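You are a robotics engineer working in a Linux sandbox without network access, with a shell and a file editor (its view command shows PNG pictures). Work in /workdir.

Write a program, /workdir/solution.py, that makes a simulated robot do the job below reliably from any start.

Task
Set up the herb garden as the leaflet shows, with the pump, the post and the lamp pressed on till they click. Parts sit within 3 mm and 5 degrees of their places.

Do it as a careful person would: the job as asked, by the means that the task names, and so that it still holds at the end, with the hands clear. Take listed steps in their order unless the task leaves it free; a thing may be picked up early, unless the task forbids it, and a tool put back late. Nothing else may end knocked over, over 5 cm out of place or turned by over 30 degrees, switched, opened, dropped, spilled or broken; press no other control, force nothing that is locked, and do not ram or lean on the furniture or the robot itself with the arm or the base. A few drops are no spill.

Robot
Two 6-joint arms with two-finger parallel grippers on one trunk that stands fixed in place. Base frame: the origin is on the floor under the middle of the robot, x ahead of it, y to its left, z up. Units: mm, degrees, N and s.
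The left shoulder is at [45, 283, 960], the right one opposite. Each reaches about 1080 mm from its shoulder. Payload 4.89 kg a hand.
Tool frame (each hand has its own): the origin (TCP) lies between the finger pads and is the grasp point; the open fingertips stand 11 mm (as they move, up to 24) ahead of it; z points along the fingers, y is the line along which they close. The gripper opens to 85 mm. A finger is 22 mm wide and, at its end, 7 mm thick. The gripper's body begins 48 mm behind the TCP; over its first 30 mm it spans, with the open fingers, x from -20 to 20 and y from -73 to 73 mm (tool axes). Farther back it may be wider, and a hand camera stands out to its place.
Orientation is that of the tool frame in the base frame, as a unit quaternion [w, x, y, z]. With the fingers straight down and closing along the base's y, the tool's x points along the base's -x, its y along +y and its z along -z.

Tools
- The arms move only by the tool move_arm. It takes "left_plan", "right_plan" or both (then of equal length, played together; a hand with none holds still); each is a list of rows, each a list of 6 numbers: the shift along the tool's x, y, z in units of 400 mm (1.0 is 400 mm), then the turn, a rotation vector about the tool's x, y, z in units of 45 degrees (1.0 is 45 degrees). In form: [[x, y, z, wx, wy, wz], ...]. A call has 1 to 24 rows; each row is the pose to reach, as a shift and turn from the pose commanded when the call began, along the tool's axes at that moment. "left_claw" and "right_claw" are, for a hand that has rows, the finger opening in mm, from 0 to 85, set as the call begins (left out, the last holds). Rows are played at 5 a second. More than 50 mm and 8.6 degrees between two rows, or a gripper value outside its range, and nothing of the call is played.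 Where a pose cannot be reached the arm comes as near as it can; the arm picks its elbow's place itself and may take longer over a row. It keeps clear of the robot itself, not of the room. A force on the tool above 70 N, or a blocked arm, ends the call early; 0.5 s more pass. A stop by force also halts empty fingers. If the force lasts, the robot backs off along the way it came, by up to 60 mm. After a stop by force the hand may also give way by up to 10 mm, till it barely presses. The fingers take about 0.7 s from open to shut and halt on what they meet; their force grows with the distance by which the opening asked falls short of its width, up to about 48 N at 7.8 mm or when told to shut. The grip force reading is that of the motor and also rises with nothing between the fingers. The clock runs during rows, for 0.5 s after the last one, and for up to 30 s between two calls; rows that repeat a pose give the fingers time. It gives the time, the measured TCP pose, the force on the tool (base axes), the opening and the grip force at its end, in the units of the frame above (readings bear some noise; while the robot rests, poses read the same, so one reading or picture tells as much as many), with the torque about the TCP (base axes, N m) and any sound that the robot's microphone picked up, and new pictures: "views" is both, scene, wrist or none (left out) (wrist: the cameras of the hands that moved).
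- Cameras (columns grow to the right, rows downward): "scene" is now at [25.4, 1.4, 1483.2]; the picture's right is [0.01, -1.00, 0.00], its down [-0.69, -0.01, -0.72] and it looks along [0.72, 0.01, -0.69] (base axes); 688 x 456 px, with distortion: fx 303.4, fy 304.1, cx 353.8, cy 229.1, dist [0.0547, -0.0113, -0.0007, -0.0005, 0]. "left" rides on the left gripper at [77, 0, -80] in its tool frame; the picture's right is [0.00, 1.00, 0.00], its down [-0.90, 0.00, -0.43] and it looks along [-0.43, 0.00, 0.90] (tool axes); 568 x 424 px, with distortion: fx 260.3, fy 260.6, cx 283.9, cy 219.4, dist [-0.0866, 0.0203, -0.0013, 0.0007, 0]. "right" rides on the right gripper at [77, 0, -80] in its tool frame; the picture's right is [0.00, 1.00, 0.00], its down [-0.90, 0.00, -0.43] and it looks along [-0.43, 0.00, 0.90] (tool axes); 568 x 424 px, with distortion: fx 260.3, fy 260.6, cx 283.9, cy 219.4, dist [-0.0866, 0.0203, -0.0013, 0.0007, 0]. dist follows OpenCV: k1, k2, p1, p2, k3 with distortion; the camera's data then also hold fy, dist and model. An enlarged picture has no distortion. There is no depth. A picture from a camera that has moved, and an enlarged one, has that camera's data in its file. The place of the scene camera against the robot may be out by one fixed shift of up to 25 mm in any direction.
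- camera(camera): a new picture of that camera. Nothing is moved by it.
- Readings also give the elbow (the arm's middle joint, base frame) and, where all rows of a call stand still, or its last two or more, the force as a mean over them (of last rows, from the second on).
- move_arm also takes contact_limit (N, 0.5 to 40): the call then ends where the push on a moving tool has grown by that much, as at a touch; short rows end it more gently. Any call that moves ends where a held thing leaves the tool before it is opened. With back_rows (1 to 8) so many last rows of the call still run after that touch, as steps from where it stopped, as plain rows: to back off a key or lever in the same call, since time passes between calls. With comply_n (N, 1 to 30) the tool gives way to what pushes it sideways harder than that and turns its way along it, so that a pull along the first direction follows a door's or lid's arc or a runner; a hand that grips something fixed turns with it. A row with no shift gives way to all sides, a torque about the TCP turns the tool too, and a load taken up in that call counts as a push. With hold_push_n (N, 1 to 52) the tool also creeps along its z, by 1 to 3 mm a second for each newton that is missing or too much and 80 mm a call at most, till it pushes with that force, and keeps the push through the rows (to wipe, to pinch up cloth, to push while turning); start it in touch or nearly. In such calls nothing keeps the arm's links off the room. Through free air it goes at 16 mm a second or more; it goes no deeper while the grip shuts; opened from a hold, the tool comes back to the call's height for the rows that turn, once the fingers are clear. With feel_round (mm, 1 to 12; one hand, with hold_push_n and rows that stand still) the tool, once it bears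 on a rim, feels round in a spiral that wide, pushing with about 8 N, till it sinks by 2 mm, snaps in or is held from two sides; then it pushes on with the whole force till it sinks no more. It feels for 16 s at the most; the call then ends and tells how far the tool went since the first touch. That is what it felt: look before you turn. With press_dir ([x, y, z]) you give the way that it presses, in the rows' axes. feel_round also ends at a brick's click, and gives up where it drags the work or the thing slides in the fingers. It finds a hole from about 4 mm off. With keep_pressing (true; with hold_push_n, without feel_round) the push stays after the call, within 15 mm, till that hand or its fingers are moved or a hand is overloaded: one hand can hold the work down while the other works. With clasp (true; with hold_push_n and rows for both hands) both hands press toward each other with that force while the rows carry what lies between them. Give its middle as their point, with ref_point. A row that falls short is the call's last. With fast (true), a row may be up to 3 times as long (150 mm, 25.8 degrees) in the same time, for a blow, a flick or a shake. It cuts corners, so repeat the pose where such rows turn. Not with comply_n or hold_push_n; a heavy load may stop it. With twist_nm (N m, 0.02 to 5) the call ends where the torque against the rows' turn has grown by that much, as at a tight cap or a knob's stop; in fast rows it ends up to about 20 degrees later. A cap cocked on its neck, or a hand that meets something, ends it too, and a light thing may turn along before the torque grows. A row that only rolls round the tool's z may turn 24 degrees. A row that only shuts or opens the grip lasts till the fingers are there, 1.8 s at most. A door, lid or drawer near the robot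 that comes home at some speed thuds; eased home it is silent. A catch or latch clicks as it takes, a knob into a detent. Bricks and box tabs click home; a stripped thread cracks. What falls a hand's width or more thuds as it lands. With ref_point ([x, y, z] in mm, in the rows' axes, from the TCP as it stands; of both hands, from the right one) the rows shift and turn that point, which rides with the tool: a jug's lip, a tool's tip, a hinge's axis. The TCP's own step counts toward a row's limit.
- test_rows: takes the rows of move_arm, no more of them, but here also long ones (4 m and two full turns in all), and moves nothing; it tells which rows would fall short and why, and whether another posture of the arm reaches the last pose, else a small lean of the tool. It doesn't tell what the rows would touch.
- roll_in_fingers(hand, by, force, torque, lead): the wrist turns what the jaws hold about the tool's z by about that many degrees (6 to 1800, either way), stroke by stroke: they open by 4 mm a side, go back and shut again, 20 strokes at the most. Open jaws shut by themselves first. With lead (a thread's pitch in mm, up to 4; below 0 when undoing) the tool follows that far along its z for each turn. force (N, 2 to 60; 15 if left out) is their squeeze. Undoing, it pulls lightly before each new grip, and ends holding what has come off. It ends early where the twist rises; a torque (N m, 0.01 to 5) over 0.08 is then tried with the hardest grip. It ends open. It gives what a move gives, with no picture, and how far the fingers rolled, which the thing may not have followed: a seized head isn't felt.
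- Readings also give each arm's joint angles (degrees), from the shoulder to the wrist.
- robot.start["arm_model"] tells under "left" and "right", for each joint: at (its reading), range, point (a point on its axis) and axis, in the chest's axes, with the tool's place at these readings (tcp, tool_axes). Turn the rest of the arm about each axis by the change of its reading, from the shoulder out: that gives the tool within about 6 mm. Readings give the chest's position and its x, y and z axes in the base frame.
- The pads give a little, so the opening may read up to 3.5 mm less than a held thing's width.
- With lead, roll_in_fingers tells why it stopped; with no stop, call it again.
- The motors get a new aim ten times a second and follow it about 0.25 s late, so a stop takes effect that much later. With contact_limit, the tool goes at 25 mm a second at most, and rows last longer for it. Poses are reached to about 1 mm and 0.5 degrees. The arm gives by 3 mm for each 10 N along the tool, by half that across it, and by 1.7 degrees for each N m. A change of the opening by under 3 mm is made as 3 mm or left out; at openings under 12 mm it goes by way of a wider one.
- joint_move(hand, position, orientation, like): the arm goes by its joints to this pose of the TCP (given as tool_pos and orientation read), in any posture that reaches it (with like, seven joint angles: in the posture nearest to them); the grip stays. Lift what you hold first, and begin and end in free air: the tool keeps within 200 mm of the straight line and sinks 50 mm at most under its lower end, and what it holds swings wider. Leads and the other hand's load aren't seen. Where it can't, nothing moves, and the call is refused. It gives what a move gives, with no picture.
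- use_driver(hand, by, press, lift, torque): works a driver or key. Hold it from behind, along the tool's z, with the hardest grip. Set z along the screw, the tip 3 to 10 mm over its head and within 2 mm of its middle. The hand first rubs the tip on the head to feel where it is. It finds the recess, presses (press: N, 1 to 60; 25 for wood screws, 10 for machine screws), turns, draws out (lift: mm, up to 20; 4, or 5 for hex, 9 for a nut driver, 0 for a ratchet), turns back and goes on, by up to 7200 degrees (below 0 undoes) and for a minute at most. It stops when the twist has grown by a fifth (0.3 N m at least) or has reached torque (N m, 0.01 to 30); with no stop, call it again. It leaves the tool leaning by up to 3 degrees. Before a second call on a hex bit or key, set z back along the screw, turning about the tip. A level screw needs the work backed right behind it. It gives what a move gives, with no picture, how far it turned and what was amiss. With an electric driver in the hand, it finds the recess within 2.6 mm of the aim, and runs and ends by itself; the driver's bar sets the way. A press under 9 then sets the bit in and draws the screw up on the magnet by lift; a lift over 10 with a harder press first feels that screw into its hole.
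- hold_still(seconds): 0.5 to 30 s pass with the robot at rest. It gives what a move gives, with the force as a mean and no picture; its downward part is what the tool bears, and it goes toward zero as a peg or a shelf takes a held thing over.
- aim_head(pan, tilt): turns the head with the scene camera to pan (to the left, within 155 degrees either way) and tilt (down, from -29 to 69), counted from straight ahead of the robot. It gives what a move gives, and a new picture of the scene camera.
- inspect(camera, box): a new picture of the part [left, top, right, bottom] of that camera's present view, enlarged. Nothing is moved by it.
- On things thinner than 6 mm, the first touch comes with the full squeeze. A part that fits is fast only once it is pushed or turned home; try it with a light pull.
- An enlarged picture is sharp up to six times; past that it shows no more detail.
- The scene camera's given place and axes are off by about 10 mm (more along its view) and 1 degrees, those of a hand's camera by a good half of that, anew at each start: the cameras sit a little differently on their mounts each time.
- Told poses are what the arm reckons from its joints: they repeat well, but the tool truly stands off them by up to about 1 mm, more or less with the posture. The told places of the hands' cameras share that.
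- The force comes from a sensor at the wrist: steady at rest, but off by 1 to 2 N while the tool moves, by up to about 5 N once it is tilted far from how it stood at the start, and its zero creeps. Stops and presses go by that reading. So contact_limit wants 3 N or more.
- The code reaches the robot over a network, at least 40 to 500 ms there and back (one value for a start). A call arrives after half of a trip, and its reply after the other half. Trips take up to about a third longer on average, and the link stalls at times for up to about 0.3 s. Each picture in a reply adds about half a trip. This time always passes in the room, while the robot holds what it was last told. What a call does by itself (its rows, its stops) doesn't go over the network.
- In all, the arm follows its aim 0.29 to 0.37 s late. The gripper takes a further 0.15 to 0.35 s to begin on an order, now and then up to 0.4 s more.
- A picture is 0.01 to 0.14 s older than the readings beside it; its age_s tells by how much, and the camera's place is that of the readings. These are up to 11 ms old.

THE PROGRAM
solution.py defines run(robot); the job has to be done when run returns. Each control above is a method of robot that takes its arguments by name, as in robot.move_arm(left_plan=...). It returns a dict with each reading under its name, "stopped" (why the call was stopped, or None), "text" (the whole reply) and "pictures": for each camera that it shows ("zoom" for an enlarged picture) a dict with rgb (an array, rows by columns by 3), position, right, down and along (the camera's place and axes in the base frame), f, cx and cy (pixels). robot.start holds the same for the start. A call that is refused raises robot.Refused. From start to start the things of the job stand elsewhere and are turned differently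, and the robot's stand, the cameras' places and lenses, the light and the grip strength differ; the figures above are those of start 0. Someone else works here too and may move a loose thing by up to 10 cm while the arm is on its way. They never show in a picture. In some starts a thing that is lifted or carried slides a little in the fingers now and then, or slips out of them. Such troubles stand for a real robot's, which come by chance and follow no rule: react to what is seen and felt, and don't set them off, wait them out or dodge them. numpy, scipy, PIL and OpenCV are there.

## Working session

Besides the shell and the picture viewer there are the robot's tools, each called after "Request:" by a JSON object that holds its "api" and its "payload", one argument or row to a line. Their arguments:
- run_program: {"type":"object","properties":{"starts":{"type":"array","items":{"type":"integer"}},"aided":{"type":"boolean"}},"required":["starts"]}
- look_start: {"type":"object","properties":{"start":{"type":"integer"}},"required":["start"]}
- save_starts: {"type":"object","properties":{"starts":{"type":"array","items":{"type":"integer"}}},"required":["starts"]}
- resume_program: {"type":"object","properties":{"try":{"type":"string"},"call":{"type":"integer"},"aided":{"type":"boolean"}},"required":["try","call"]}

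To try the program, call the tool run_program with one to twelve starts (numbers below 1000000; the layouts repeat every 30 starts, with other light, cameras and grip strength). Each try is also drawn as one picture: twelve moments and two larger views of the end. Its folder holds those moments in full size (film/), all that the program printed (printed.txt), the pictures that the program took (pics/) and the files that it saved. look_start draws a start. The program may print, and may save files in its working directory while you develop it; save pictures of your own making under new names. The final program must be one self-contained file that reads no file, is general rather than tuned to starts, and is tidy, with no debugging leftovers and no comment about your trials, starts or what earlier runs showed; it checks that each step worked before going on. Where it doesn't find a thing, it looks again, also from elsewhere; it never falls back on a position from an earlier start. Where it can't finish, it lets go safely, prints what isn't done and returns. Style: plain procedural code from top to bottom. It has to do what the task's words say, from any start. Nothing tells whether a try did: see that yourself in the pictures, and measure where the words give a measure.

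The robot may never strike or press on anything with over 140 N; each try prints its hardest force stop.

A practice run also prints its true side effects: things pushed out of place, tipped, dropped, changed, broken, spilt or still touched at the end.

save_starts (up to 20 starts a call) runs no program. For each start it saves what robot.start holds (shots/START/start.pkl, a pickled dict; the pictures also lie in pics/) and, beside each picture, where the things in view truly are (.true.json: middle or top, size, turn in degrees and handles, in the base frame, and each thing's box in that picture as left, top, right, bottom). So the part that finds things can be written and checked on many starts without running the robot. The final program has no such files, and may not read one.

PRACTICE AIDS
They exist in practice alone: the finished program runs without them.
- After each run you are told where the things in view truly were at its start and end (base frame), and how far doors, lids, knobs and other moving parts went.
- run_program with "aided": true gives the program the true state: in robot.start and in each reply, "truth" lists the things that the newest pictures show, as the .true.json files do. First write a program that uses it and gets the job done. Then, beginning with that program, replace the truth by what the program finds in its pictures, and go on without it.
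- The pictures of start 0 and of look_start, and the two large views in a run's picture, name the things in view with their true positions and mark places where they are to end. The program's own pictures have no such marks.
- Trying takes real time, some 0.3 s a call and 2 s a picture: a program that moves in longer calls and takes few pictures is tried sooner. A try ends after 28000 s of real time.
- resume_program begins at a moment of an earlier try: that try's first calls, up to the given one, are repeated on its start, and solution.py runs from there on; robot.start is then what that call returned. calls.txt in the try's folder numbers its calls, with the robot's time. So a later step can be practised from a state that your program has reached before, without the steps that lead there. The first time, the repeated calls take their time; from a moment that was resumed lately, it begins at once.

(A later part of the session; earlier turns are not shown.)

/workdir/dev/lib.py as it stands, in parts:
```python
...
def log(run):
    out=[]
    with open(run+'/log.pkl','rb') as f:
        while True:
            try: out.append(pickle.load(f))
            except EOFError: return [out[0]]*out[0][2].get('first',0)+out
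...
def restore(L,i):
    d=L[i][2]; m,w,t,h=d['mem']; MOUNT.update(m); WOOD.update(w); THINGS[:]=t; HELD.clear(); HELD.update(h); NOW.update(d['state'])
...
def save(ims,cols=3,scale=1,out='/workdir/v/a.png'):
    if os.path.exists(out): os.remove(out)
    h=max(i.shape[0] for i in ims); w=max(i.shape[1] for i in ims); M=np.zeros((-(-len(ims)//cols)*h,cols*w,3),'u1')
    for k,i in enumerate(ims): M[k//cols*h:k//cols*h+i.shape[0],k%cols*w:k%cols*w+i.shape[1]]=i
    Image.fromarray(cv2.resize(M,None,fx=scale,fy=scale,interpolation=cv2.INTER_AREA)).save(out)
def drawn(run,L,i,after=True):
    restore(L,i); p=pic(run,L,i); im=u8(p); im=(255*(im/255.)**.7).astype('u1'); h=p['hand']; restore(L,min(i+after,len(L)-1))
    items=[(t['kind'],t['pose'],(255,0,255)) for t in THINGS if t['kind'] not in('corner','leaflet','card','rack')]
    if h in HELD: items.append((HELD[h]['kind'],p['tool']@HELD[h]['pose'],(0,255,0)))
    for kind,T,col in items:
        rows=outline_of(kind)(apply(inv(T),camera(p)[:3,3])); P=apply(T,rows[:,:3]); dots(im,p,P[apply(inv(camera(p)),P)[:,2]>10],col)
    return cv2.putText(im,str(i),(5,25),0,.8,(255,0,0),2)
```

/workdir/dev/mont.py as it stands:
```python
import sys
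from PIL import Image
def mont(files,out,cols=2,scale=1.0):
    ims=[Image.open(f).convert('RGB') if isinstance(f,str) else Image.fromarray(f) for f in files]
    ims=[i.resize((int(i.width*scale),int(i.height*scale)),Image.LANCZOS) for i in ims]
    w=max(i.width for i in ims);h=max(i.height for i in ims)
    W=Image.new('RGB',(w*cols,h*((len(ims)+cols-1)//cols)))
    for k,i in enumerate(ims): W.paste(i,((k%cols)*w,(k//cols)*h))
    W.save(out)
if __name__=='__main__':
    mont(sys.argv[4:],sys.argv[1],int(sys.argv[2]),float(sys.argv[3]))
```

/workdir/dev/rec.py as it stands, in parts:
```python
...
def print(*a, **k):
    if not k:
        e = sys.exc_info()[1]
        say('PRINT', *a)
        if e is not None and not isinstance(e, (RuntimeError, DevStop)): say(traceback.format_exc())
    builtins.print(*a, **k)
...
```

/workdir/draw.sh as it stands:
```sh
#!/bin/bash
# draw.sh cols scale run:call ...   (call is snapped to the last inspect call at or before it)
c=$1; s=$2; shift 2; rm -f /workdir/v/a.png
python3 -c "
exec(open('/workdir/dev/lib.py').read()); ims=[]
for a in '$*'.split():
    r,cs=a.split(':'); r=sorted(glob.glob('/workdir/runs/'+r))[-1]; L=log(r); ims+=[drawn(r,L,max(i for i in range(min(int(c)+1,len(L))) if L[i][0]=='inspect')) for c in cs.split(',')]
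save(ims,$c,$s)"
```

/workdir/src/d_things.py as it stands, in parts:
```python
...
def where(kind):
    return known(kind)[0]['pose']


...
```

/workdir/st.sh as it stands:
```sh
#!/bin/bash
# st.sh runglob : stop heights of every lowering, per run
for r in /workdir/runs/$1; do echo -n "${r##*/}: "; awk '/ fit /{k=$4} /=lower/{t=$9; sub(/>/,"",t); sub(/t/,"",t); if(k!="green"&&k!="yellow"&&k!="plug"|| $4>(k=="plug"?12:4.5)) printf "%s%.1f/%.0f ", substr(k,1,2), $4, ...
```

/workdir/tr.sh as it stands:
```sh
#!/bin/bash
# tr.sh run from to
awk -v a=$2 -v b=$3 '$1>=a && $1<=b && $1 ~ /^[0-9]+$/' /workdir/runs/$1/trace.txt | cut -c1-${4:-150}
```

Request:
{"api": "run_program", "payload": {
  "starts": [90,91,95,97,98,101,103,104,105,107,108,110]
}}

```text
start 90: the program ran to its end; ended at 830 s after 353 calls; force stops 0; side effects: none; picture: runs/029_start90/film.png
truly, at the start (base frame, mm): garden tank middle [845.0, 35.0, 777.0], turned 75.0 degrees; planting deck middle [694.0, 369.0, 756.0], turned -90.0 degrees; green pod basket middle [674.0, -124.0, 759.0], turned 80.0 degrees; peat plug middle [730.0, -172.0, 767.0], turned -90.0 degrees; pod dome middle [792.0, -172.0, 765.0], turned -90.0 degrees; green pod basket middle [607.0, -215.0, 759.0], turned 178.0 degrees; peat plug middle [730.0, -226.0, 767.0], turned -90.0 degrees; pod dome middle [616.0, -334.0, 747.0], turned -91.0 degrees; green pod basket middle [675.0, -334.0, 764.0], turned -90.0 degrees; peat plug middle [730.0, -280.0, 767.0], turned -90.0 degrees; pod dome middle [792.0, -280.0, 765.0], turned -90.0 degrees; yellow pod basket middle [675.0, -226.0, 764.0], turned -90.0 degrees; peat plug middle [730.0, -334.0, 767.0], turned -90.0 degrees; pod dome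 middle [954.0, -253.0, 747.0], turned 38.0 degrees; yellow pod basket middle [646.0, -438.0, 759.0], turned -36.0 degrees; peat plug middle [730.0, -388.0, 767.0], turned -90.0 degrees
truly, at the end (base frame, mm): garden tank middle [823.0, 31.0, 777.0], turned 89.0 degrees; planting deck middle [837.0, 31.0, 831.0], turned 89.0 degrees; green pod basket middle [813.0, 116.0, 810.0], turned 95.0 degrees; peat plug middle [864.0, 73.0, 817.0], turned 163.0 degrees; pod dome middle [813.0, 115.0, 846.0], turned -76.0 degrees; green pod basket middle [812.0, 31.0, 810.0], turned -166.0 degrees; peat plug middle [861.0, -13.0, 817.0], turned -77.0 degrees; pod dome middle [812.0, 31.0, 846.0], turned -62.0 degrees; green pod basket middle [810.0, -54.0, 810.0], turned -76.0 degrees; peat plug middle [814.0, 116.0, 817.0], turned -62.0 degrees; pod dome middle [860.0, -13.0, 846.0], turned -82.0 degrees; yellow pod basket middle [864.0, 73.0, 810.0], turned 134.0 degrees; peat plug middle [810.0, -54.0, 817.0], turned -76.0 degrees; pod dome middle [810.0, -54.0, 846.0], turned 52.0 degrees; yellow pod basket middle [861.0, -13.0, 810.0], turned -9.0 degrees; peat plug middle [812.0, 31.0, 817.0], turned -61.0 degrees
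The herb garden is set up.
cpu 45

start 91: the program ran to its end; ended at 927 s after 396 calls; force stops 0; side effects: none; picture: runs/029_start91/film.png
truly, at the start (base frame, mm): garden tank middle [808.0, 33.0, 777.0], turned 14.0 degrees; planting deck middle [701.0, 362.0, 756.0], turned 107.0 degrees; green pod basket middle [675.0, -172.0, 764.0], turned -90.0 degrees; peat plug middle [686.0, -128.0, 762.0], turned 105.0 degrees; pod dome middle [792.0, -172.0, 765.0], turned -90.0 degrees; green pod basket middle [675.0, -280.0, 764.0], turned -90.0 degrees; peat plug middle [613.0, -353.0, 762.0], turned -24.0 degrees; pod dome middle [921.0, -227.0, 747.0], turned 131.0 degrees; green pod basket middle [675.0, -334.0, 764.0], turned -90.0 degrees; peat plug middle [730.0, -280.0, 767.0], turned -90.0 degrees; pod dome middle [603.0, -189.0, 747.0], turned -82.0 degrees; yellow pod basket middle [675.0, -226.0, 764.0], turned -90.0 degrees; peat plug middle [730.0, -334.0, 767.0], turned -90.0 degrees; pod dome middle [792.0, -334.0, 765.0], turned -90.0 degrees; yellow pod basket middle [644.0, -434.0, 759.0], turned 61.0 degrees; peat plug middle [730.0, -388.0, 767.0], turned -90.0 degrees
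truly, at the end (base frame, mm): garden tank middle [811.0, 33.0, 777.0], turned 14.0 degrees; planting deck middle [814.0, 20.0, 831.0], turned 14.0 degrees; green pod basket middle [891.0, 63.0, 810.0], turned 117.0 degrees; peat plug middle [891.0, 63.0, 817.0], turned 120.0 degrees; pod dome middle [808.0, 42.0, 846.0], turned -46.0 degrees; green pod basket middle [808.0, 42.0, 810.0], turned -62.0 degrees; peat plug middle [726.0, 22.0, 817.0], turned 10.0 degrees; pod dome middle [779.0, -17.0, 846.0], turned 145.0 degrees; green pod basket middle [726.0, 22.0, 810.0], turned -60.0 degrees; peat plug middle [862.0, 5.0, 817.0], turned 179.0 degrees; pod dome middle [726.0, 22.0, 846.0], turned -68.0 degrees; yellow pod basket middle [862.0, 4.0, 810.0], turned 179.0 degrees; peat plug middle [808.0, 42.0, 817.0], turned -62.0 degrees; pod dome middle [890.0, 63.0, 846.0], turned -61.0 degrees; yellow pod basket middle [779.0, -17.0, 810.0], turned 88.0 degrees; peat plug middle [779.0, -17.0, 817.0], turned -61.0 degrees
The herb garden is set up.
cpu 65

start 95: the program ran to its end; ended at 609 s after 304 calls; force stops 0; side effects: herb basket on the floor; picture: runs/029_start95/film.png
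truly, at the start (base frame, mm): garden tank middle [827.0, 7.0, 777.0], turned 7.0 degrees; planting deck middle [674.0, 348.0, 756.0], turned -90.0 degrees; green pod basket middle [675.0, -172.0, 764.0], turned -90.0 degrees; peat plug middle [671.0, -125.0, 762.0], turned -57.0 degrees; pod dome middle [792.0, -172.0, 765.0], turned -90.0 degrees; green pod basket middle [610.0, -191.0, 759.0], turned 118.0 degrees; peat plug middle [730.0, -226.0, 767.0], turned -90.0 degrees; pod dome middle [957.0, -240.0, 747.0], turned -72.0 degrees; green pod basket middle [613.0, -298.0, 759.0], turned -55.0 degrees; peat plug middle [730.0, -280.0, 767.0], turned -90.0 degrees; pod dome middle [792.0, -280.0, 765.0], turned -90.0 degrees; yellow pod basket middle [603.0, -360.0, 759.0], turned -48.0 degrees; peat plug middle [674.0, -334.0, 767.0], turned 96.0 degrees; pod dome middle [726.0, -362.0, 765.0], turned -85.0 degrees; yellow pod basket middle [701.0, -434.0, 759.0], turned -72.0 degrees; peat plug middle [642.0, -438.0, 762.0], turned -157.0 degrees
truly, at the end (base frame, mm): garden tank middle [825.0, 4.0, 777.0], turned 7.0 degrees; planting deck middle [826.0, -9.0, 831.0], turned 7.0 degrees; green pod basket middle [823.0, 15.0, 810.0], turned -84.0 degrees; peat plug middle [671.0, -125.0, 762.0], turned -57.0 degrees; pod dome middle [792.0, -172.0, 765.0], turned -90.0 degrees; green pod basket middle [739.0, 4.0, 810.0], turned 127.0 degrees; peat plug middle [730.0, -226.0, 767.0], turned -90.0 degrees; pod dome middle [957.0, -240.0, 747.0], turned -72.0 degrees; green pod basket middle [577.0, -157.0, 13.0], turned 36.0 degrees; peat plug middle [730.0, -280.0, 767.0], turned -90.0 degrees; pod dome middle [792.0, -280.0, 765.0], turned -90.0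 degrees; yellow pod basket middle [603.0, -360.0, 759.0], turned -48.0 degrees; peat plug middle [674.0, -334.0, 767.0], turned 96.0 degrees; pod dome middle [726.0, -362.0, 765.0], turned -85.0 degrees; yellow pod basket middle [701.0, -434.0, 759.0], turned -72.0 degrees; peat plug middle [642.0, -438.0, 762.0], turned -157.0 degrees
Trying again, as no loose green is to be seen
Trying again, as no loose green is to be seen
Trying again, as no loose green is to be seen
Trying again, as no loose green is to be seen
Trying again, as no loose green is to be seen
dev stop
cpu 47

start 97: the program ran to its end; ended at 966 s after 429 calls; force stops 0; side effects: none; picture: runs/029_start97/film.png
truly, at the start (base frame, mm): garden tank middle [764.0, 62.0, 777.0], turned 21.0 degrees; planting deck middle [729.0, 396.0, 756.0], turned -81.0 degrees; green pod basket middle [675.0, -122.0, 764.0], turned -90.0 degrees; peat plug middle [730.0, -122.0, 767.0], turned -90.0 degrees; pod dome middle [792.0, -122.0, 765.0], turned -90.0 degrees; green pod basket middle [607.0, -185.0, 759.0], turned -16.0 degrees; peat plug middle [730.0, -176.0, 767.0], turned -90.0 degrees; pod dome middle [792.0, -176.0, 765.0], turned -90.0 degrees; green pod basket middle [604.0, -248.0, 759.0], turned 66.0 degrees; peat plug middle [730.0, -230.0, 767.0], turned -90.0 degrees; pod dome middle [873.0, -168.0, 765.0], turned 124.0 degrees; yellow pod basket middle [941.0, -143.0, 759.0], turned -161.0 degrees; peat plug middle [730.0, -284.0, 767.0], turned -90.0 degrees; pod dome middle [603.0, -315.0, 747.0], turned -36.0 degrees; yellow pod basket middle [675.0, -338.0, 764.0], turned -90.0 degrees; peat plug middle [663.0, -387.0, 762.0], turned 99.0 degrees
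truly, at the end (base frame, mm): garden tank middle [764.0, 60.0, 777.0], turned 21.0 degrees; planting deck middle [769.0, 47.0, 831.0], turned 21.0 degrees; green pod basket middle [840.0, 100.0, 810.0], turned 125.0 degrees; peat plug middle [820.0, 38.0, 817.0], turned -174.0 degrees; pod dome middle [840.0, 100.0, 846.0], turned 141.0 degrees; green pod basket middle [761.0, 70.0, 810.0], turned 33.0 degrees; peat plug middle [739.0, 7.0, 817.0], turned -69.0 degrees; pod dome middle [761.0, 70.0, 846.0], turned -69.0 degrees; green pod basket middle [681.0, 39.0, 810.0], turned 88.0 degrees; peat plug middle [840.0, 100.0, 817.0], turned -69.0 degrees; pod dome middle [680.0, 40.0, 846.0], turned 144.0 degrees; yellow pod basket middle [739.0, 8.0, 810.0], turned -142.0 degrees; peat plug middle [761.0, 70.0, 817.0], turned -69.0 degrees; pod dome middle [739.0, 7.0, 846.0], turned -16.0 degrees; yellow pod basket middle [819.0, 38.0, 810.0], turned -142.0 degrees; peat plug middle [680.0, 40.0, 817.0], turned 141.0 degrees
Trying again, as the dome has slipped out of the left hand
dev stop
cpu 80

start 98: the program ran to its end; ended at 1028 s after 485 calls; force stops 0; side effects: none; picture: runs/029_start98/film.png
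truly, at the start (base frame, mm): garden tank middle [840.0, 2.0, 777.0], turned 0.0 degrees; planting deck middle [745.0, 330.0, 756.0], turned -99.0 degrees; green pod basket middle [725.0, -222.0, 764.0], turned -90.0 degrees; peat plug middle [703.0, -149.0, 762.0], turned 161.0 degrees; pod dome middle [842.0, -222.0, 765.0], turned -90.0 degrees; green pod basket middle [725.0, -330.0, 764.0], turned -90.0 degrees; peat plug middle [676.0, -414.0, 762.0], turned -127.0 degrees; pod dome middle [842.0, -276.0, 765.0], turned -90.0 degrees; green pod basket middle [725.0, -384.0, 764.0], turned -90.0 degrees; peat plug middle [780.0, -330.0, 767.0], turned -90.0 degrees; pod dome middle [783.0, -390.0, 765.0], turned -74.0 degrees; yellow pod basket middle [655.0, -250.0, 759.0], turned -132.0 degrees; peat plug middle [662.0, -321.0, 762.0], turned 67.0 degrees; pod dome middle [986.0, -296.0, 747.0], turned 136.0 degrees; yellow pod basket middle [718.0, -487.0, 759.0], turned 155.0 degrees; peat plug middle [891.0, -484.0, 762.0], turned -51.0 degrees
truly, at the end (base frame, mm): garden tank middle [835.0, -2.0, 777.0], turned 0.0 degrees; planting deck middle [834.0, -16.0, 831.0], turned 0.0 degrees; green pod basket middle [749.0, 8.0, 810.0], turned -75.0 degrees; peat plug middle [920.0, 7.0, 817.0], turned 159.0 degrees; pod dome middle [749.0, 7.0, 846.0], turned -76.0 degrees; green pod basket middle [920.0, 8.0, 810.0], turned 151.0 degrees; peat plug middle [834.0, 8.0, 817.0], turned 178.0 degrees; pod dome middle [833.0, 8.0, 846.0], turned -46.0 degrees; green pod basket middle [834.0, 8.0, 810.0], turned -119.0 degrees; peat plug middle [878.0, -42.0, 817.0], turned 180.0 degrees; pod dome middle [920.0, 8.0, 846.0], turned -163.0 degrees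; yellow pod basket middle [791.0, -41.0, 810.0], turned -117.0 degrees; peat plug middle [750.0, 8.0, 817.0], turned 101.0 degrees; pod dome middle [791.0, -41.0, 846.0], turned 151.0 degrees; yellow pod basket middle [877.0, -42.0, 810.0], turned -173.0 degrees; peat plug middle [792.0, -41.0, 817.0], turned -26.0 degrees
Trying again, as the dome has slipped out of the right hand
Trying again, as no loose dome is to be seen
Trying again, as no loose dome is to be seen
Trying again, as no loose dome is to be seen
Trying again, as no loose dome is to be seen
Trying again, as no loose dome is to be seen
dev stop
cpu 81

start 101: the program ran to its end; ended at 882 s after 367 calls; force stops 0; side effects: none; picture: runs/029_start101/film.png
truly, at the start (base frame, mm): garden tank middle [844.0, 24.0, 777.0], turned 169.0 degrees; planting deck middle [685.0, 389.0, 756.0], turned -89.0 degrees; green pod basket middle [675.0, -172.0, 764.0], turned -90.0 degrees; peat plug middle [730.0, -172.0, 767.0], turned -90.0 degrees; pod dome middle [792.0, -172.0, 765.0], turned -90.0 degrees; green pod basket middle [675.0, -280.0, 764.0], turned -90.0 degrees; peat plug middle [730.0, -226.0, 767.0], turned -90.0 degrees; pod dome middle [792.0, -226.0, 765.0], turned -90.0 degrees; green pod basket middle [605.0, -267.0, 759.0], turned -41.0 degrees; peat plug middle [730.0, -280.0, 767.0], turned -90.0 degrees; pod dome middle [792.0, -280.0, 765.0], turned -90.0 degrees; yellow pod basket middle [913.0, -215.0, 759.0], turned 58.0 degrees; peat plug middle [613.0, -337.0, 762.0], turned -150.0 degrees; pod dome middle [792.0, -334.0, 765.0], turned -90.0 degrees; yellow pod basket middle [685.0, -450.0, 759.0], turned -178.0 degrees; peat plug middle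 [730.0, -388.0, 767.0], turned -90.0 degrees
truly, at the end (base frame, mm): garden tank middle [764.0, 23.0, 777.0], turned 169.0 degrees; planting deck middle [766.0, 36.0, 831.0], turned 169.0 degrees; green pod basket middle [762.0, 12.0, 810.0], turned -73.0 degrees; peat plug middle [813.0, 54.0, 817.0], turned -175.0 degrees; pod dome middle [762.0, 12.0, 846.0], turned -70.0 degrees; green pod basket middle [846.0, -3.0, 810.0], turned -116.0 degrees; peat plug middle [730.0, 70.0, 817.0], turned -71.0 degrees; pod dome middle [846.0, -3.0, 846.0], turned -25.0 degrees; green pod basket middle [679.0, 28.0, 810.0], turned -18.0 degrees; peat plug middle [762.0, 13.0, 817.0], turned -70.0 degrees; pod dome middle [813.0, 54.0, 846.0], turned -71.0 degrees; yellow pod basket middle [729.0, 70.0, 810.0], turned 82.0 degrees; peat plug middle [846.0, -3.0, 817.0], turned -25.0 degrees; pod dome middle [729.0, 70.0, 846.0], turned -56.0 degrees; yellow pod basket middle [813.0, 54.0, 810.0], turned -143.0 degrees; peat plug middle [678.0, 28.0, 817.0], turned -56.0 degrees
Trying again, as the green has slipped out of the right hand
The herb garden is set up.
cpu 54

start 103: the program ran to its end; ended at 1103 s after 495 calls; force stops 0; side effects: none; picture: runs/029_start103/film.png
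truly, at the start (base frame, mm): garden tank middle [742.0, -24.0, 777.0], turned 87.0 degrees; planting deck middle [685.0, 294.0, 756.0], turned -91.0 degrees; green pod basket middle [675.0, -222.0, 764.0], turned -90.0 degrees; peat plug middle [796.0, -490.0, 762.0], turned -178.0 degrees; pod dome middle [792.0, -222.0, 765.0], turned -90.0 degrees; green pod basket middle [675.0, -330.0, 764.0], turned -90.0 degrees; peat plug middle [964.0, -294.0, 762.0], turned -87.0 degrees; pod dome middle [862.0, -287.0, 765.0], turned 91.0 degrees; green pod basket middle [675.0, -384.0, 764.0], turned -90.0 degrees; peat plug middle [730.0, -330.0, 767.0], turned -90.0 degrees; pod dome middle [792.0, -330.0, 765.0], turned -90.0 degrees; yellow pod basket middle [621.0, -240.0, 759.0], turned -61.0 degrees; peat plug middle [952.0, -236.0, 762.0], turned -75.0 degrees; pod dome middle [816.0, -411.0, 765.0], turned -31.0 degrees; yellow pod basket middle [695.0, -488.0, 759.0], turned -8.0 degrees; peat plug middle [628.0, -481.0, 762.0], turned 125.0 degrees
truly, at the end (base frame, mm): garden tank middle [740.0, -21.0, 777.0], turned 86.0 degrees; planting deck middle [753.0, -22.0, 831.0], turned 86.0 degrees; green pod basket middle [735.0, 64.0, 810.0], turned -64.0 degrees; peat plug middle [777.0, -66.0, 817.0], turned -155.0 degrees; pod dome middle [723.0, -106.0, 846.0], turned -78.0 degrees; green pod basket middle [723.0, -105.0, 810.0], turned -77.0 degrees; peat plug middle [782.0, 19.0, 817.0], turned -67.0 degrees; pod dome middle [777.0, -67.0, 846.0], turned -123.0 degrees; green pod basket middle [728.0, -21.0, 810.0], turned -61.0 degrees; peat plug middle [729.0, -21.0, 817.0], turned -81.0 degrees; pod dome middle [734.0, 65.0, 846.0], turned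 -63.0 degrees; yellow pod basket middle [777.0, -66.0, 810.0], turned -57.0 degrees; peat plug middle [734.0, 64.0, 817.0], turned -48.0 degrees; pod dome middle [728.0, -21.0, 846.0], turned -4.0 degrees; yellow pod basket middle [782.0, 19.0, 810.0], turned 31.0 degrees; peat plug middle [723.0, -105.0, 817.0], turned 155.0 degrees
Trying again, as the dome has slipped out of the right hand
Trying again, as no loose dome is to be seen
Trying again, as no loose dome is to be seen
Trying again, as no loose dome is to be seen
Trying again, as no loose dome is to be seen
Trying again, as no loose dome is to be seen
dev stop
cpu 84

start 104: the program ran to its end; ended at 545 s after 212 calls; force stops 0; side effects: none; picture: runs/029_start104/film.png
truly, at the start (base frame, mm): garden tank middle [812.0, 54.0, 777.0], turned -177.0 degrees; planting deck middle [742.0, 306.0, 756.0], turned -84.0 degrees; green pod basket middle [677.0, -140.0, 759.0], turned 67.0 degrees; peat plug middle [780.0, -172.0, 767.0], turned -90.0 degrees; pod dome middle [842.0, -172.0, 765.0], turned -90.0 degrees; green pod basket middle [725.0, -280.0, 764.0], turned -90.0 degrees; peat plug middle [665.0, -283.0, 762.0], turned 53.0 degrees; pod dome middle [842.0, -226.0, 765.0], turned -90.0 degrees; green pod basket middle [725.0, -334.0, 764.0], turned -90.0 degrees; peat plug middle [780.0, -280.0, 767.0], turned -90.0 degrees; pod dome middle [842.0, -280.0, 765.0], turned -90.0 degrees; yellow pod basket middle [670.0, -201.0, 759.0], turned 136.0 degrees; peat plug middle [965.0, -243.0, 762.0], turned 108.0 degrees; pod dome middle [667.0, -346.0, 747.0], turned 101.0 degrees; yellow pod basket middle [711.0, -434.0, 759.0], turned 82.0 degrees; peat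 plug middle [780.0, -388.0, 767.0], turned -90.0 degrees
truly, at the end (base frame, mm): garden tank middle [807.0, 35.0, 777.0], turned -178.0 degrees; planting deck middle [807.0, 49.0, 831.0], turned -178.0 degrees; green pod basket middle [893.0, 28.0, 810.0], turned 59.0 degrees; peat plug middle [780.0, -172.0, 767.0], turned -90.0 degrees; pod dome middle [842.0, -172.0, 765.0], turned -90.0 degrees; green pod basket middle [723.0, 22.0, 810.0], turned -57.0 degrees; peat plug middle [665.0, -283.0, 762.0], turned 53.0 degrees; pod dome middle [842.0, -226.0, 765.0], turned -90.0 degrees; green pod basket middle [808.0, 25.0, 810.0], turned -86.0 degrees; peat plug middle [780.0, -280.0, 767.0], turned -90.0 degrees; pod dome middle [842.0, -280.0, 765.0], turned -90.0 degrees; yellow pod basket middle [670.0, -201.0, 759.0], turned 136.0 degrees; peat plug middle [965.0, -243.0, 762.0], turned 108.0 degrees; pod dome middle [667.0, -346.0, 747.0], turned 101.0 degrees; peat plug middle [780.0, -388.0, 767.0], turned -90.0 degrees; pod dome middle [892.0, -530.0, 747.0], turned -126.0 degrees
Trying again, as the green has slipped out of the right hand
dev stop
cpu 49

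start 105: the program ran to its end; ended at 831 s after 367 calls; force stops 0; side effects: none; picture: runs/029_start105/film.png
truly, at the start (base frame, mm): garden tank middle [829.0, 79.0, 777.0], turned -94.0 degrees; planting deck middle [762.0, 396.0, 756.0], turned -86.0 degrees; green pod basket middle [676.0, -106.0, 759.0], turned -102.0 degrees; peat plug middle [780.0, -122.0, 767.0], turned -90.0 degrees; pod dome middle [842.0, -122.0, 765.0], turned -90.0 degrees; green pod basket middle [725.0, -230.0, 764.0], turned -90.0 degrees; peat plug middle [780.0, -176.0, 767.0], turned -90.0 degrees; pod dome middle [842.0, -176.0, 765.0], turned -90.0 degrees; green pod basket middle [658.0, -311.0, 759.0], turned -163.0 degrees; peat plug middle [683.0, -160.0, 762.0], turned 95.0 degrees; pod dome middle [842.0, -230.0, 765.0], turned -90.0 degrees; yellow pod basket middle [664.0, -242.0, 759.0], turned -31.0 degrees; peat plug middle [982.0, -184.0, 762.0], turned -174.0 degrees; pod dome middle [842.0, -284.0, 765.0], turned -90.0 degrees; yellow pod basket middle [725.0, -338.0, 764.0], turned -90.0 degrees; peat plug middle [675.0, -385.0, 762.0], turned 67.0 degrees
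truly, at the end (base frame, mm): garden tank middle [767.0, 76.0, 777.0], turned -94.0 degrees; planting deck middle [753.0, 76.0, 831.0], turned -94.0 degrees; green pod basket middle [771.0, -11.0, 810.0], turned -92.0 degrees; peat plug middle [725.0, 36.0, 817.0], turned -78.0 degrees; pod dome middle [777.0, 75.0, 846.0], turned -79.0 degrees; green pod basket middle [777.0, 75.0, 810.0], turned -64.0 degrees; peat plug middle [729.0, 120.0, 817.0], turned -64.0 degrees; pod dome middle [782.0, 160.0, 846.0], turned 116.0 degrees; green pod basket middle [783.0, 160.0, 810.0], turned 88.0 degrees; peat plug middle [777.0, 75.0, 817.0], turned 99.0 degrees; pod dome middle [771.0, -11.0, 846.0], turned -78.0 degrees; yellow pod basket middle [730.0, 120.0, 810.0], turned -7.0 degrees; peat plug middle [771.0, -10.0, 817.0], turned -168.0 degrees; pod dome middle [724.0, 35.0, 846.0], turned -64.0 degrees; yellow pod basket middle [724.0, 35.0, 810.0], turned -63.0 degrees; peat plug middle [782.0, 160.0, 817.0], turned 104.0 degrees
The herb garden is set up.
cpu 60

start 107: the program ran to its end; ended at 923 s after 397 calls; force stops 0; side effects: none; picture: runs/029_start107/film.png
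truly, at the start (base frame, mm): garden tank middle [807.0, 37.0, 777.0], turned 163.0 degrees; planting deck middle [719.0, 356.0, 756.0], turned -93.0 degrees; green pod basket middle [627.0, -130.0, 759.0], turned -122.0 degrees; peat plug middle [730.0, -172.0, 767.0], turned -90.0 degrees; pod dome middle [792.0, -172.0, 765.0], turned -90.0 degrees; green pod basket middle [675.0, -280.0, 764.0], turned -90.0 degrees; peat plug middle [610.0, -204.0, 762.0], turned 65.0 degrees; pod dome middle [792.0, -226.0, 765.0], turned -90.0 degrees; green pod basket middle [675.0, -334.0, 764.0], turned -90.0 degrees; peat plug middle [730.0, -280.0, 767.0], turned -90.0 degrees; pod dome middle [606.0, -269.0, 747.0], turned 97.0 degrees; yellow pod basket middle [675.0, -226.0, 764.0], turned -90.0 degrees; peat plug middle [609.0, -344.0, 762.0], turned -57.0 degrees; pod dome middle [727.0, -227.0, 765.0], turned 96.0 degrees; yellow pod basket middle [675.0, -388.0, 764.0], turned -90.0 degrees; peat plug middle [730.0, -388.0, 767.0], turned -90.0 degrees
truly, at the end (base frame, mm): garden tank middle [751.0, -2.0, 777.0], turned 163.0 degrees; planting deck middle [755.0, 11.0, 831.0], turned 163.0 degrees; green pod basket middle [828.0, -37.0, 810.0], turned -127.0 degrees; peat plug middle [722.0, 49.0, 817.0], turned -79.0 degrees; pod dome middle [722.0, 48.0, 846.0], turned -11.0 degrees; green pod basket middle [667.0, 14.0, 810.0], turned -62.0 degrees; peat plug middle [749.0, -12.0, 817.0], turned 69.0 degrees; pod dome middle [749.0, -13.0, 846.0], turned -92.0 degrees; green pod basket middle [748.0, -13.0, 810.0], turned -105.0 degrees; peat plug middle [804.0, 23.0, 817.0], turned -62.0 degrees; pod dome middle [829.0, -37.0, 846.0], turned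 111.0 degrees; yellow pod basket middle [803.0, 23.0, 810.0], turned -78.0 degrees; peat plug middle [829.0, -37.0, 817.0], turned -27.0 degrees; pod dome middle [803.0, 22.0, 846.0], turned 110.0 degrees; yellow pod basket middle [722.0, 49.0, 810.0], turned -47.0 degrees; peat plug middle [667.0, 13.0, 817.0], turned -61.0 degrees
Trying again, as the dome has slipped out of the right hand
The herb garden is set up.
cpu 68

start 108: the program ran to its end; ended at 864 s after 376 calls; force stops 0; side effects: none; picture: runs/029_start108/film.png
truly, at the start (base frame, mm): garden tank middle [825.0, 93.0, 777.0], turned 35.0 degrees; planting deck middle [735.0, 431.0, 756.0], turned -89.0 degrees; green pod basket middle [675.0, -122.0, 764.0], turned -90.0 degrees; peat plug middle [746.0, -77.0, 762.0], turned 77.0 degrees; pod dome middle [792.0, -122.0, 765.0], turned -90.0 degrees; green pod basket middle [608.0, -244.0, 759.0], turned 24.0 degrees; peat plug middle [931.0, -189.0, 762.0], turned -15.0 degrees; pod dome middle [792.0, -176.0, 765.0], turned -90.0 degrees; green pod basket middle [675.0, -284.0, 764.0], turned -90.0 degrees; peat plug middle [730.0, -230.0, 767.0], turned -90.0 degrees; pod dome middle [728.0, -151.0, 765.0], turned -6.0 degrees; yellow pod basket middle [675.0, -176.0, 764.0], turned -90.0 degrees; peat plug middle [730.0, -284.0, 767.0], turned -90.0 degrees; pod dome middle [606.0, -156.0, 747.0], turned -51.0 degrees; yellow pod basket middle [675.0, -338.0, 764.0], turned -90.0 degrees; peat plug middle [882.0, -379.0, 762.0], turned 70.0 degrees
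truly, at the end (base frame, mm): garden tank middle [766.0, 92.0, 777.0], turned 34.0 degrees; planting deck middle [774.0, 81.0, 831.0], turned 35.0 degrees; green pod basket middle [830.0, 148.0, 810.0], turned 140.0 degrees; peat plug middle [830.0, 148.0, 817.0], turned -38.0 degrees; pod dome middle [760.0, 100.0, 846.0], turned -55.0 degrees; green pod basket middle [760.0, 101.0, 810.0], turned 14.0 degrees; peat plug middle [760.0, 101.0, 817.0], turned 4.0 degrees; pod dome middle [753.0, 35.0, 846.0], turned -70.0 degrees; green pod basket middle [690.0, 53.0, 810.0], turned -72.0 degrees; peat plug middle [824.0, 84.0, 817.0], turned 169.0 degrees; pod dome middle [690.0, 53.0, 846.0], turned 14.0 degrees; yellow pod basket middle [823.0, 84.0, 810.0], turned 47.0 degrees; peat plug middle [691.0, 53.0, 817.0], turned -56.0 degrees; pod dome middle [830.0, 148.0, 846.0], turned -32.0 degrees; yellow pod basket middle [753.0, 35.0, 810.0], turned -56.0 degrees; peat plug middle [753.0, 35.0, 817.0], turned 102.0 degrees
The herb garden is set up.
cpu 56

start 110: the program ran to its end; ended at 1065 s after 420 calls; force stops 0; side effects: none; picture: runs/029_start110/film.png
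truly, at the start (base frame, mm): garden tank middle [831.0, -10.0, 777.0], turned -177.0 degrees; planting deck middle [721.0, 341.0, 756.0], turned -90.0 degrees; green pod basket middle [675.0, -172.0, 764.0], turned -90.0 degrees; peat plug middle [730.0, -172.0, 767.0], turned -90.0 degrees; pod dome middle [792.0, -172.0, 765.0], turned -90.0 degrees; green pod basket middle [675.0, -280.0, 764.0], turned -90.0 degrees; peat plug middle [730.0, -226.0, 767.0], turned -90.0 degrees; pod dome middle [847.0, -230.0, 765.0], turned -95.0 degrees; green pod basket middle [675.0, -334.0, 764.0], turned -90.0 degrees; peat plug middle [730.0, -280.0, 767.0], turned -90.0 degrees; pod dome middle [979.0, -242.0, 747.0], turned 176.0 degrees; yellow pod basket middle [606.0, -365.0, 759.0], turned -81.0 degrees; peat plug middle [605.0, -222.0, 762.0], turned -17.0 degrees; pod dome middle [792.0, -334.0, 765.0], turned -90.0 degrees; yellow pod basket middle [706.0, -434.0, 759.0], turned -98.0 degrees; peat plug middle [730.0, -388.0, 767.0], turned -90.0 degrees
truly, at the end (base frame, mm): garden tank middle [769.0, 10.0, 777.0], turned -177.0 degrees; planting deck middle [768.0, 23.0, 831.0], turned -177.0 degrees; green pod basket middle [769.0, 0.0, 810.0], turned -60.0 degrees; peat plug middle [724.0, 48.0, 817.0], turned -72.0 degrees; pod dome middle [853.0, 4.0, 846.0], turned 168.0 degrees; green pod basket middle [685.0, -5.0, 810.0], turned -72.0 degrees; peat plug middle [809.0, 51.0, 817.0], turned -162.0 degrees; pod dome middle [685.0, -4.0, 846.0], turned -78.0 degrees; green pod basket middle [854.0, 4.0, 810.0], turned -130.0 degrees; peat plug middle [684.0, -5.0, 817.0], turned -73.0 degrees; pod dome middle [809.0, 51.0, 846.0], turned -174.0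 degrees; yellow pod basket middle [809.0, 51.0, 810.0], turned -141.0 degrees; pod dome middle [769.0, 0.0, 846.0], turned -42.0 degrees; yellow pod basket middle [725.0, 47.0, 810.0], turned -62.0 degrees; peat plug middle [770.0, 0.0, 817.0], turned -58.0 degrees; pod dome middle [725.0, 47.0, 846.0], turned -135.0 degrees
The herb garden is set up.
cpu 74
```

```bash
cd /workdir; ./st.sh '029*' | sed 's/029_start//; s/do-[0-9.]*\/[0-9]* //g' | cut -c1-220; n=$(grep -n " fit green" runs/029_start95/trace.txt | tail -1 | cut -d: -f1); tail -n +$n runs/029_start95/trace.txt | head -24 | cut -c1-150
```

```text
101: pu7.0/12 de1.2/0 SLIP S ca-1.7/12 po2.0/1 la5.8/5 
103: pu7.1/12 de1.2/0 do12.7/25 do8.6/24 do8.3/25 do7.1/24 do3.9/25 SLIP S S S S S S S 
104: SD pu8.3/12 de6.4/0 SLIP S P! S P! S P! S P! S P! S 
105: pu7.1/0 de0.6/0 ca4.1/1 po1.4/23 la18.9/0 
107: SD pu7.2/12 de0.2/1 SLIP S ca-2.3/12 po2.0/0 la16.0/1 
108: pu7.4/0 de2.3/0 ca9.5/24 po1.5/12 la1.9/12 
110: SD P! S pu10.2/1 de0.7/0 ca-0.1/12 po1.8/1 la19.0/13 
90: pu7.9/1 de0.8/12 SD ca-1.5/25 po1.9/0 la6.3/1 
91: pu8.7/0 de6.1/0 P! S P! S ca9.2/28 po1.0/12 la2.4/1 
95: pu7.1/0 de1.2/12 P! S S S S S S S 
97: pu7.3/0 de1.6/1 do0.3/0 SLIP S P! S P! S P! S P! S P! S 
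98: pu8.2/0 de1.5/12 SLIP S do15.8/24 do0.5/24 S S S S S S 
136  294 fit green [85 24]
136  294  search right green [ 835. -280.]
136  294   seen_near right green [ 835. -280.]
142  302    =list_parts None []
142  302   =seen_near False 
142  302   seen_near right green [825.6  -9.2 825.6]
150  316    =list_parts None []
150  316   =seen_near False 
160  333   =list_parts None []
170  350   =list_parts None []
170  350  PRINT Trying again, as no loose green is to be seen
170  350  search right green [ 489.8 -340.2 1089.7]
170  350   seen_near right green [ 489.8 -340.2 1089.7]
178  367    =list_parts None []
178  367   =seen_near False 
178  367   seen_near right green [825.6  -9.2 825.6]
185  381    =list_parts None []
185  381   =seen_near False 
195  399   =list_parts None []
204  415   =list_parts None []
204  415  PRINT Trying again, as no loose green is to be seen
204  415  search right green [ 489.5 -339.8 1089.6]
204  415   seen_near right green [ 489.5 -339.8 1089.6]
212  432    =list_parts None []
```

```bash
cd /workdir && ./tr.sh 029_start95 0 27 130 | grep list_parts; ./tr.sh 029_start95 84 135 130 | grep -v "fit_garden\|fit_load\|well_held\|line_up\|insert"; ./draw.sh 3 .62 029_start95:101,102,103,104,105,106
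```

```text
 25   37 =list_parts None [pump<926.9 -346.9 746.7 y-55.6 t89.9>]
 25   37 =list_parts None [cap<860.0 -171.7 735.3 y0.0 t0.1>]
 25   37 =list_parts None [green<613.3 -297.5 730.1 y-0.0 t0.1> green<610.3 -190.7 730.2 y-0.0 t0.2> green<674.6 -171.9 735.7 y0.0
 25   37 =list_parts None [yellow<602.9 -359.9 729.9 y-0.0 t0.1> yellow<700.6 -433.8 730.1 y-0.0 t0.2>]
 25   37 =list_parts None [plug<642.2 -437.6 729.9 y-0.0 t0.2> plug<729.9 -279.7 735.2 y0.0 t0.1> plug<729.9 -226.0 735.2 y-0.0 t0
 25   37 =list_parts None [dome<956.9 -239.6 729.7 y-0.0 t0.1> dome<792.0 -171.8 748.6 y0.0 t0.1> dome<725.8 -361.5 748.6 y-0.0 t0
 87  202    =fit_seat False [<826.4 -9.6 823.3 y7.2 t0.1> 0.00]
 87  202    measure_garden left
 93  209    =fit_seat False [<826.6 -9.2 823.4 y7.2 t0.1> 0.00]
 95  213   =lower 1.16 <828.9 -30.1 858.3 y-82.7 t167.9> F[ 0.6 -0.6 -0.9] w11.9 g55
 96  215   =press None <829.2 -30.2 858.0 y-82.7 t168.0> F[ 0.7 -0.8  3.9] w11.9 g55
 97  219  =release <826.6 -9.6 828.8 y7.3 t0.1> <829.4 -30.2 910.0 y-82.7 t168.0> F[ 0.2 -0.2  0. ] w22.1 g0
101  223  =deck_sits <826.9 -9.4 828.2 y7.3 t0.0> [<826.9 -9.4 828.2 y7.3 t0.1> 0.88]
101  223 =fit True 
101  223 fit green [-85 24]
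101  223  =choose [right green<613.3 -297.5 730.1 y-0.0 t0.1>] 
101  223  pick right green<613.3 -297.5 730.1 y-0.0 t0.1> <739.6 3.6 780.2 y7.3 t0.0>
104  230   =fit_loose False green<613.3 -297.5 730.1 y-0.0 t0.1> s0.36 b0.33
104  230     ! move_arm stopped= [array([ 598.5, -297.4,  909.7])] heard=thud, thud
108  235   =fit_loose False green<613.3 -297.5 730.1 y-0.0 t0.1> s0.08 b0.04
108  235  =pick False 
108  235  search right green [ 613.3 -297.6  758.9]
108  235   seen_near right green [ 613.3 -297.6  758.9]
114  244    =list_parts None [green<610.2 -190.8 730.1 y-0.0 t0.1> green<674.8 -171.7 735.6 y0.0 t0.1>]
114  244   =seen_near True 
114  244  =choose [right green<610.2 -190.8 730.1 y-0.0 t0.1>] 
114  244  pick right green<610.2 -190.8 730.1 y-0.0 t0.1> <739.6 3.6 780.2 y7.3 t0.0>
116  249   =fit_loose True green<610.0 -191.0 730.0 y-0.0 t0.0> s0.76 b0.84
118  255   =clasp True <609.9 -191.2 800.7 y-164.9 t179.7> F[-0.4  0.2  0.2] w33.3 g16
119  257  =pick True 
123  267   =lower 2.94 <738.4 3.8 855.0 y-158.1 t179.7> F[-0.5  0.4  0.5] w33.3 g16
124  270  =release <738.4 3.8 784.3 y6.8 t0.1> <738.9 3.9 909.6 y-158.1 t179.7> F[-1.1  0.1 -0.8] w44.6 g0
125  270  =sits <738.5 3.8 781.4 y7.1 t0.0> s0.83 [-0.   0.   0.1  0.  -0.   0. ]
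125  270 =fit True 
125  270 fit green [0 24]
125  270  =choose [right green<674.8 -171.7 735.6 y0.0 t0.1>] 
125  270  pick right green<674.8 -171.7 735.6 y0.0 t0.1> <822.9 14.3 781.4 y7.1 t0.0>
127  272   =fit_loose True green<674.5 -172.2 735.5 y0.0 t0.2> s0.70 b0.83
129  279   =clasp True <674.7 -172.1 806.3 y-134.8 t179.7> F[-0.4 -0.1 -0.1] w33.7 g16
130  281  =pick True 
134  291   =lower 1.99 <823.3 15.1 854.4 y-127.4 t179.7> F[-0.9  0.6  0.1] w33.7 g16
135  294  =release <823.4 14.5 783.6 y7.4 t0.4> <823.5 15.2 909.7 y-127.4 t179.7> F[-0.8  0.5 -0.2] w43.6 g0
```

View /workdir/runs/029_start95/film.png

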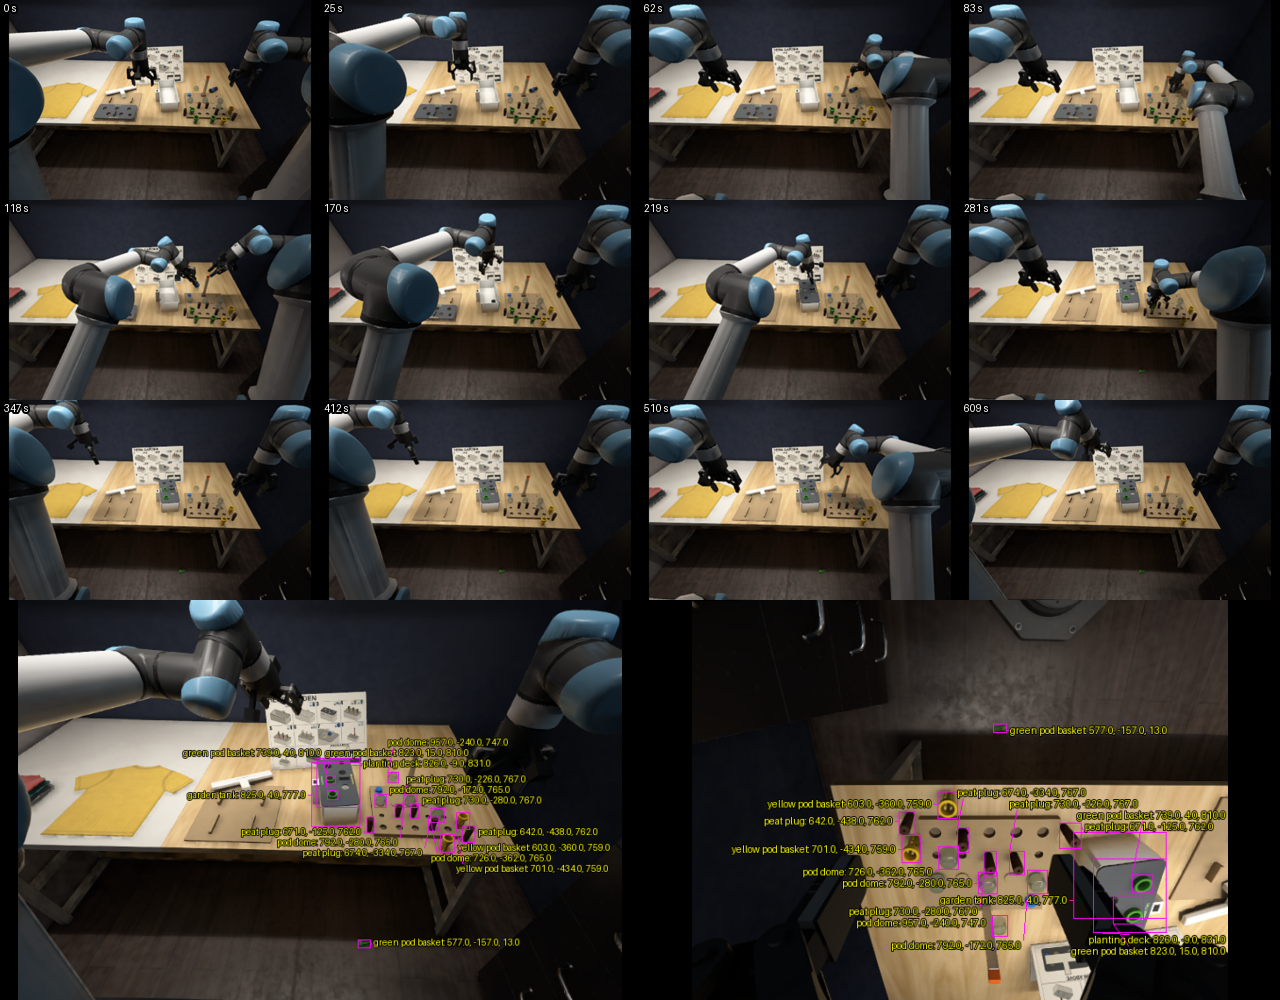

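```bash
cd /workdir && sed -n 101,108p runs/029_start95/calls.txt | cut -c1-200; python3 - <<'EOF'
exec(open('/workdir/dev/lib.py').read())
run='/workdir/runs/029_start95'; L=log(run)
for i in range(100,106):
    d=L[i][2]; print(i,L[i][0],d['state']['time'],d['state']['right_tool_pos'],d['state']['right_wrist_force'],d.get('heard'),d['state']['right_opening'])
print(where('corner')[:3,3] if restore(L,103) is None else 0)
save([drawn(run,L,103),drawn(run,L,105)],2,1)
EOF
```

```text
101 227.6 s move_arm
102 230.4 s move_arm
103 230.5 s inspect
104 232.0 s move_arm
105 232.1 s inspect
106 235.0 s move_arm
107 235.1 s inspect
108 236.8 s move_arm
100 inspect 223.4 [490.2, -339.6, 1090.2] [-0.7, 0.4, -0.4] None 49.5
101 move_arm 227.6 [490.1, -339.7, 1090.1] [-0.6, 0.1, -0.7] None 49.5
102 move_arm 230.4 [612.9, -298.0, 856.1] [-0.5, -0.2, 0.3] None 49.5
103 inspect 230.4 [612.9, -298.0, 856.1] [-0.5, -0.2, 0.3] None 49.5
104 move_arm 232.0 [598.5, -297.4, 909.7] [-0.1, -0.1, -2.0] thud, thud 85.1
105 inspect 232.0 [598.5, -297.4, 909.7] [-0.1, -0.1, -2.0] None 85.1
[ 580. -585.  730.]
```

View /workdir/v/a.png

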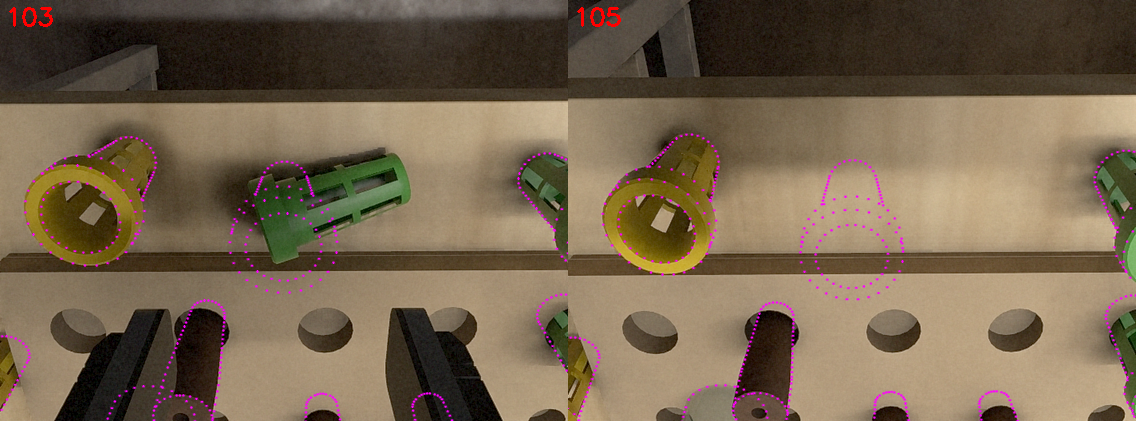

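```bash
cd /workdir && for s in 104 97; do n=$(grep -n "slipped" runs/029_start$s/trace.txt | head -1 | cut -d: -f1); echo == $s; tail -n +$((n-8)) runs/029_start$s/trace.txt | head -34 | cut -c1-140 | grep -v " seen_near r\|=seen_near\|=choose\|=pick\| search "; done
```

```text
== 104
148  410   =clasp True <724.8 -279.8 806.5 y180.0 t179.9> F[-0.1  0.8  0.2] w34.0 g18
149  412  =well_held True 
149  412  insert right green [85 24]
151  416    =fit_load 0.99 green<0.2 -0.2 71.2 y180.0 t179.8>
151  416    =fit_garden True <807.1 48.6 825.5 y-177.8 t0.0> s0.81
152  418   =line_up <723.4 21.4 853.4 y-162.8 t179.8> 
152  418      ! move_arm stopped=row 13 (right hand): the held thing left the tool [array([724. ,  21.6, 876.1])] heard=None
153  421  PRINT Trying again, as the green has slipped out of the right hand
160  434    =list_parts None [green<723.7 21.0 887.1 y180.0 t179.9>]
160  434  pick right green<723.7 21.0 887.1 y180.0 t179.9> <723.1 21.4 782.2 y-177.8 t0.0>
164  441   =fit_loose False green<723.7 21.0 887.1 y180.0 t179.9> s0.42 b0.53
170  454    =list_parts None [green<723.1 21.7 887.4 y-180.0 t179.9>]
170  454  pick right green<723.1 21.7 887.4 y-180.0 t179.9> <723.1 21.4 782.2 y-177.8 t0.0>
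174  462   =fit_loose False green<723.1 21.7 887.4 y-180.0 t179.9> s0.40 b0.49
180  474    =list_parts None [green<722.7 21.6 887.2 y-180.0 t179.9>]
180  474  pick right green<722.7 21.6 887.2 y-180.0 t179.9> <723.1 21.4 782.2 y-177.8 t0.0>
184  482   =fit_loose False green<722.7 21.6 887.2 y-180.0 t179.9> s0.40 b0.51
== 97
295  694      ! move_arm stopped=row 3 (left hand): the held thing left the tool;  [array([ 733.7,  -50.6, 1009.5])] heard=None
296  696   =clasp True <733.7 -50.6 1009.5 y-67.0 t118.1> F[ 0.4  0.9 -1. ] w39.6 g0
298  700  =hand_over left 
298  700  =well_held True 
298  700  insert left dome [42.50 -26]
302  712    =fit_load 0.64 dome<-0.8 0.0 35.8 y163.7 t155.7>
302  712    =fit_garden True <769.7 46.1 824.1 y21.1 t0.0> s0.60
303  713   =line_up <812.5 23.0 862.4 y-113.7 t155.7> 
304  715  PRINT Trying again, as the dome has slipped out of the left hand
304  715   seen_near left dome [812.4  22.6 869.6]
310  726    =list_parts None []
310  726   seen_near left dome [769.7  46.1 824.1]
316  738    =list_parts None []
324  754   =list_parts None [dome<943.1 374.5 754.9 y87.3 t85.3>]
324  754  pick left dome<943.1 374.5 754.9 y87.3 t85.3> <818.8 37.2 830.0 y21.1 t0.0>
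328  763   =fit_loose False dome<943.1 374.5 754.9 y87.3 t85.3> s0.29 b0.14
328  763   seen_near left dome [944.5 391.9 756.3]
334  774    =list_parts None []
334  774   seen_near left dome [769.7  46.1 824.1]
340  787    =list_parts None []
348  803   =list_parts None [dome<942.8 374.9 755.7 y87.5 t85.5>]
348  803  pick left dome<942.8 374.9 755.7 y87.5 t85.5> <818.8 37.2 830.0 y21.1 t0.0>
352  812   =fit_loose False dome<942.8 374.9 755.7 y87.5 t85.5> s0.24 b0.12
```

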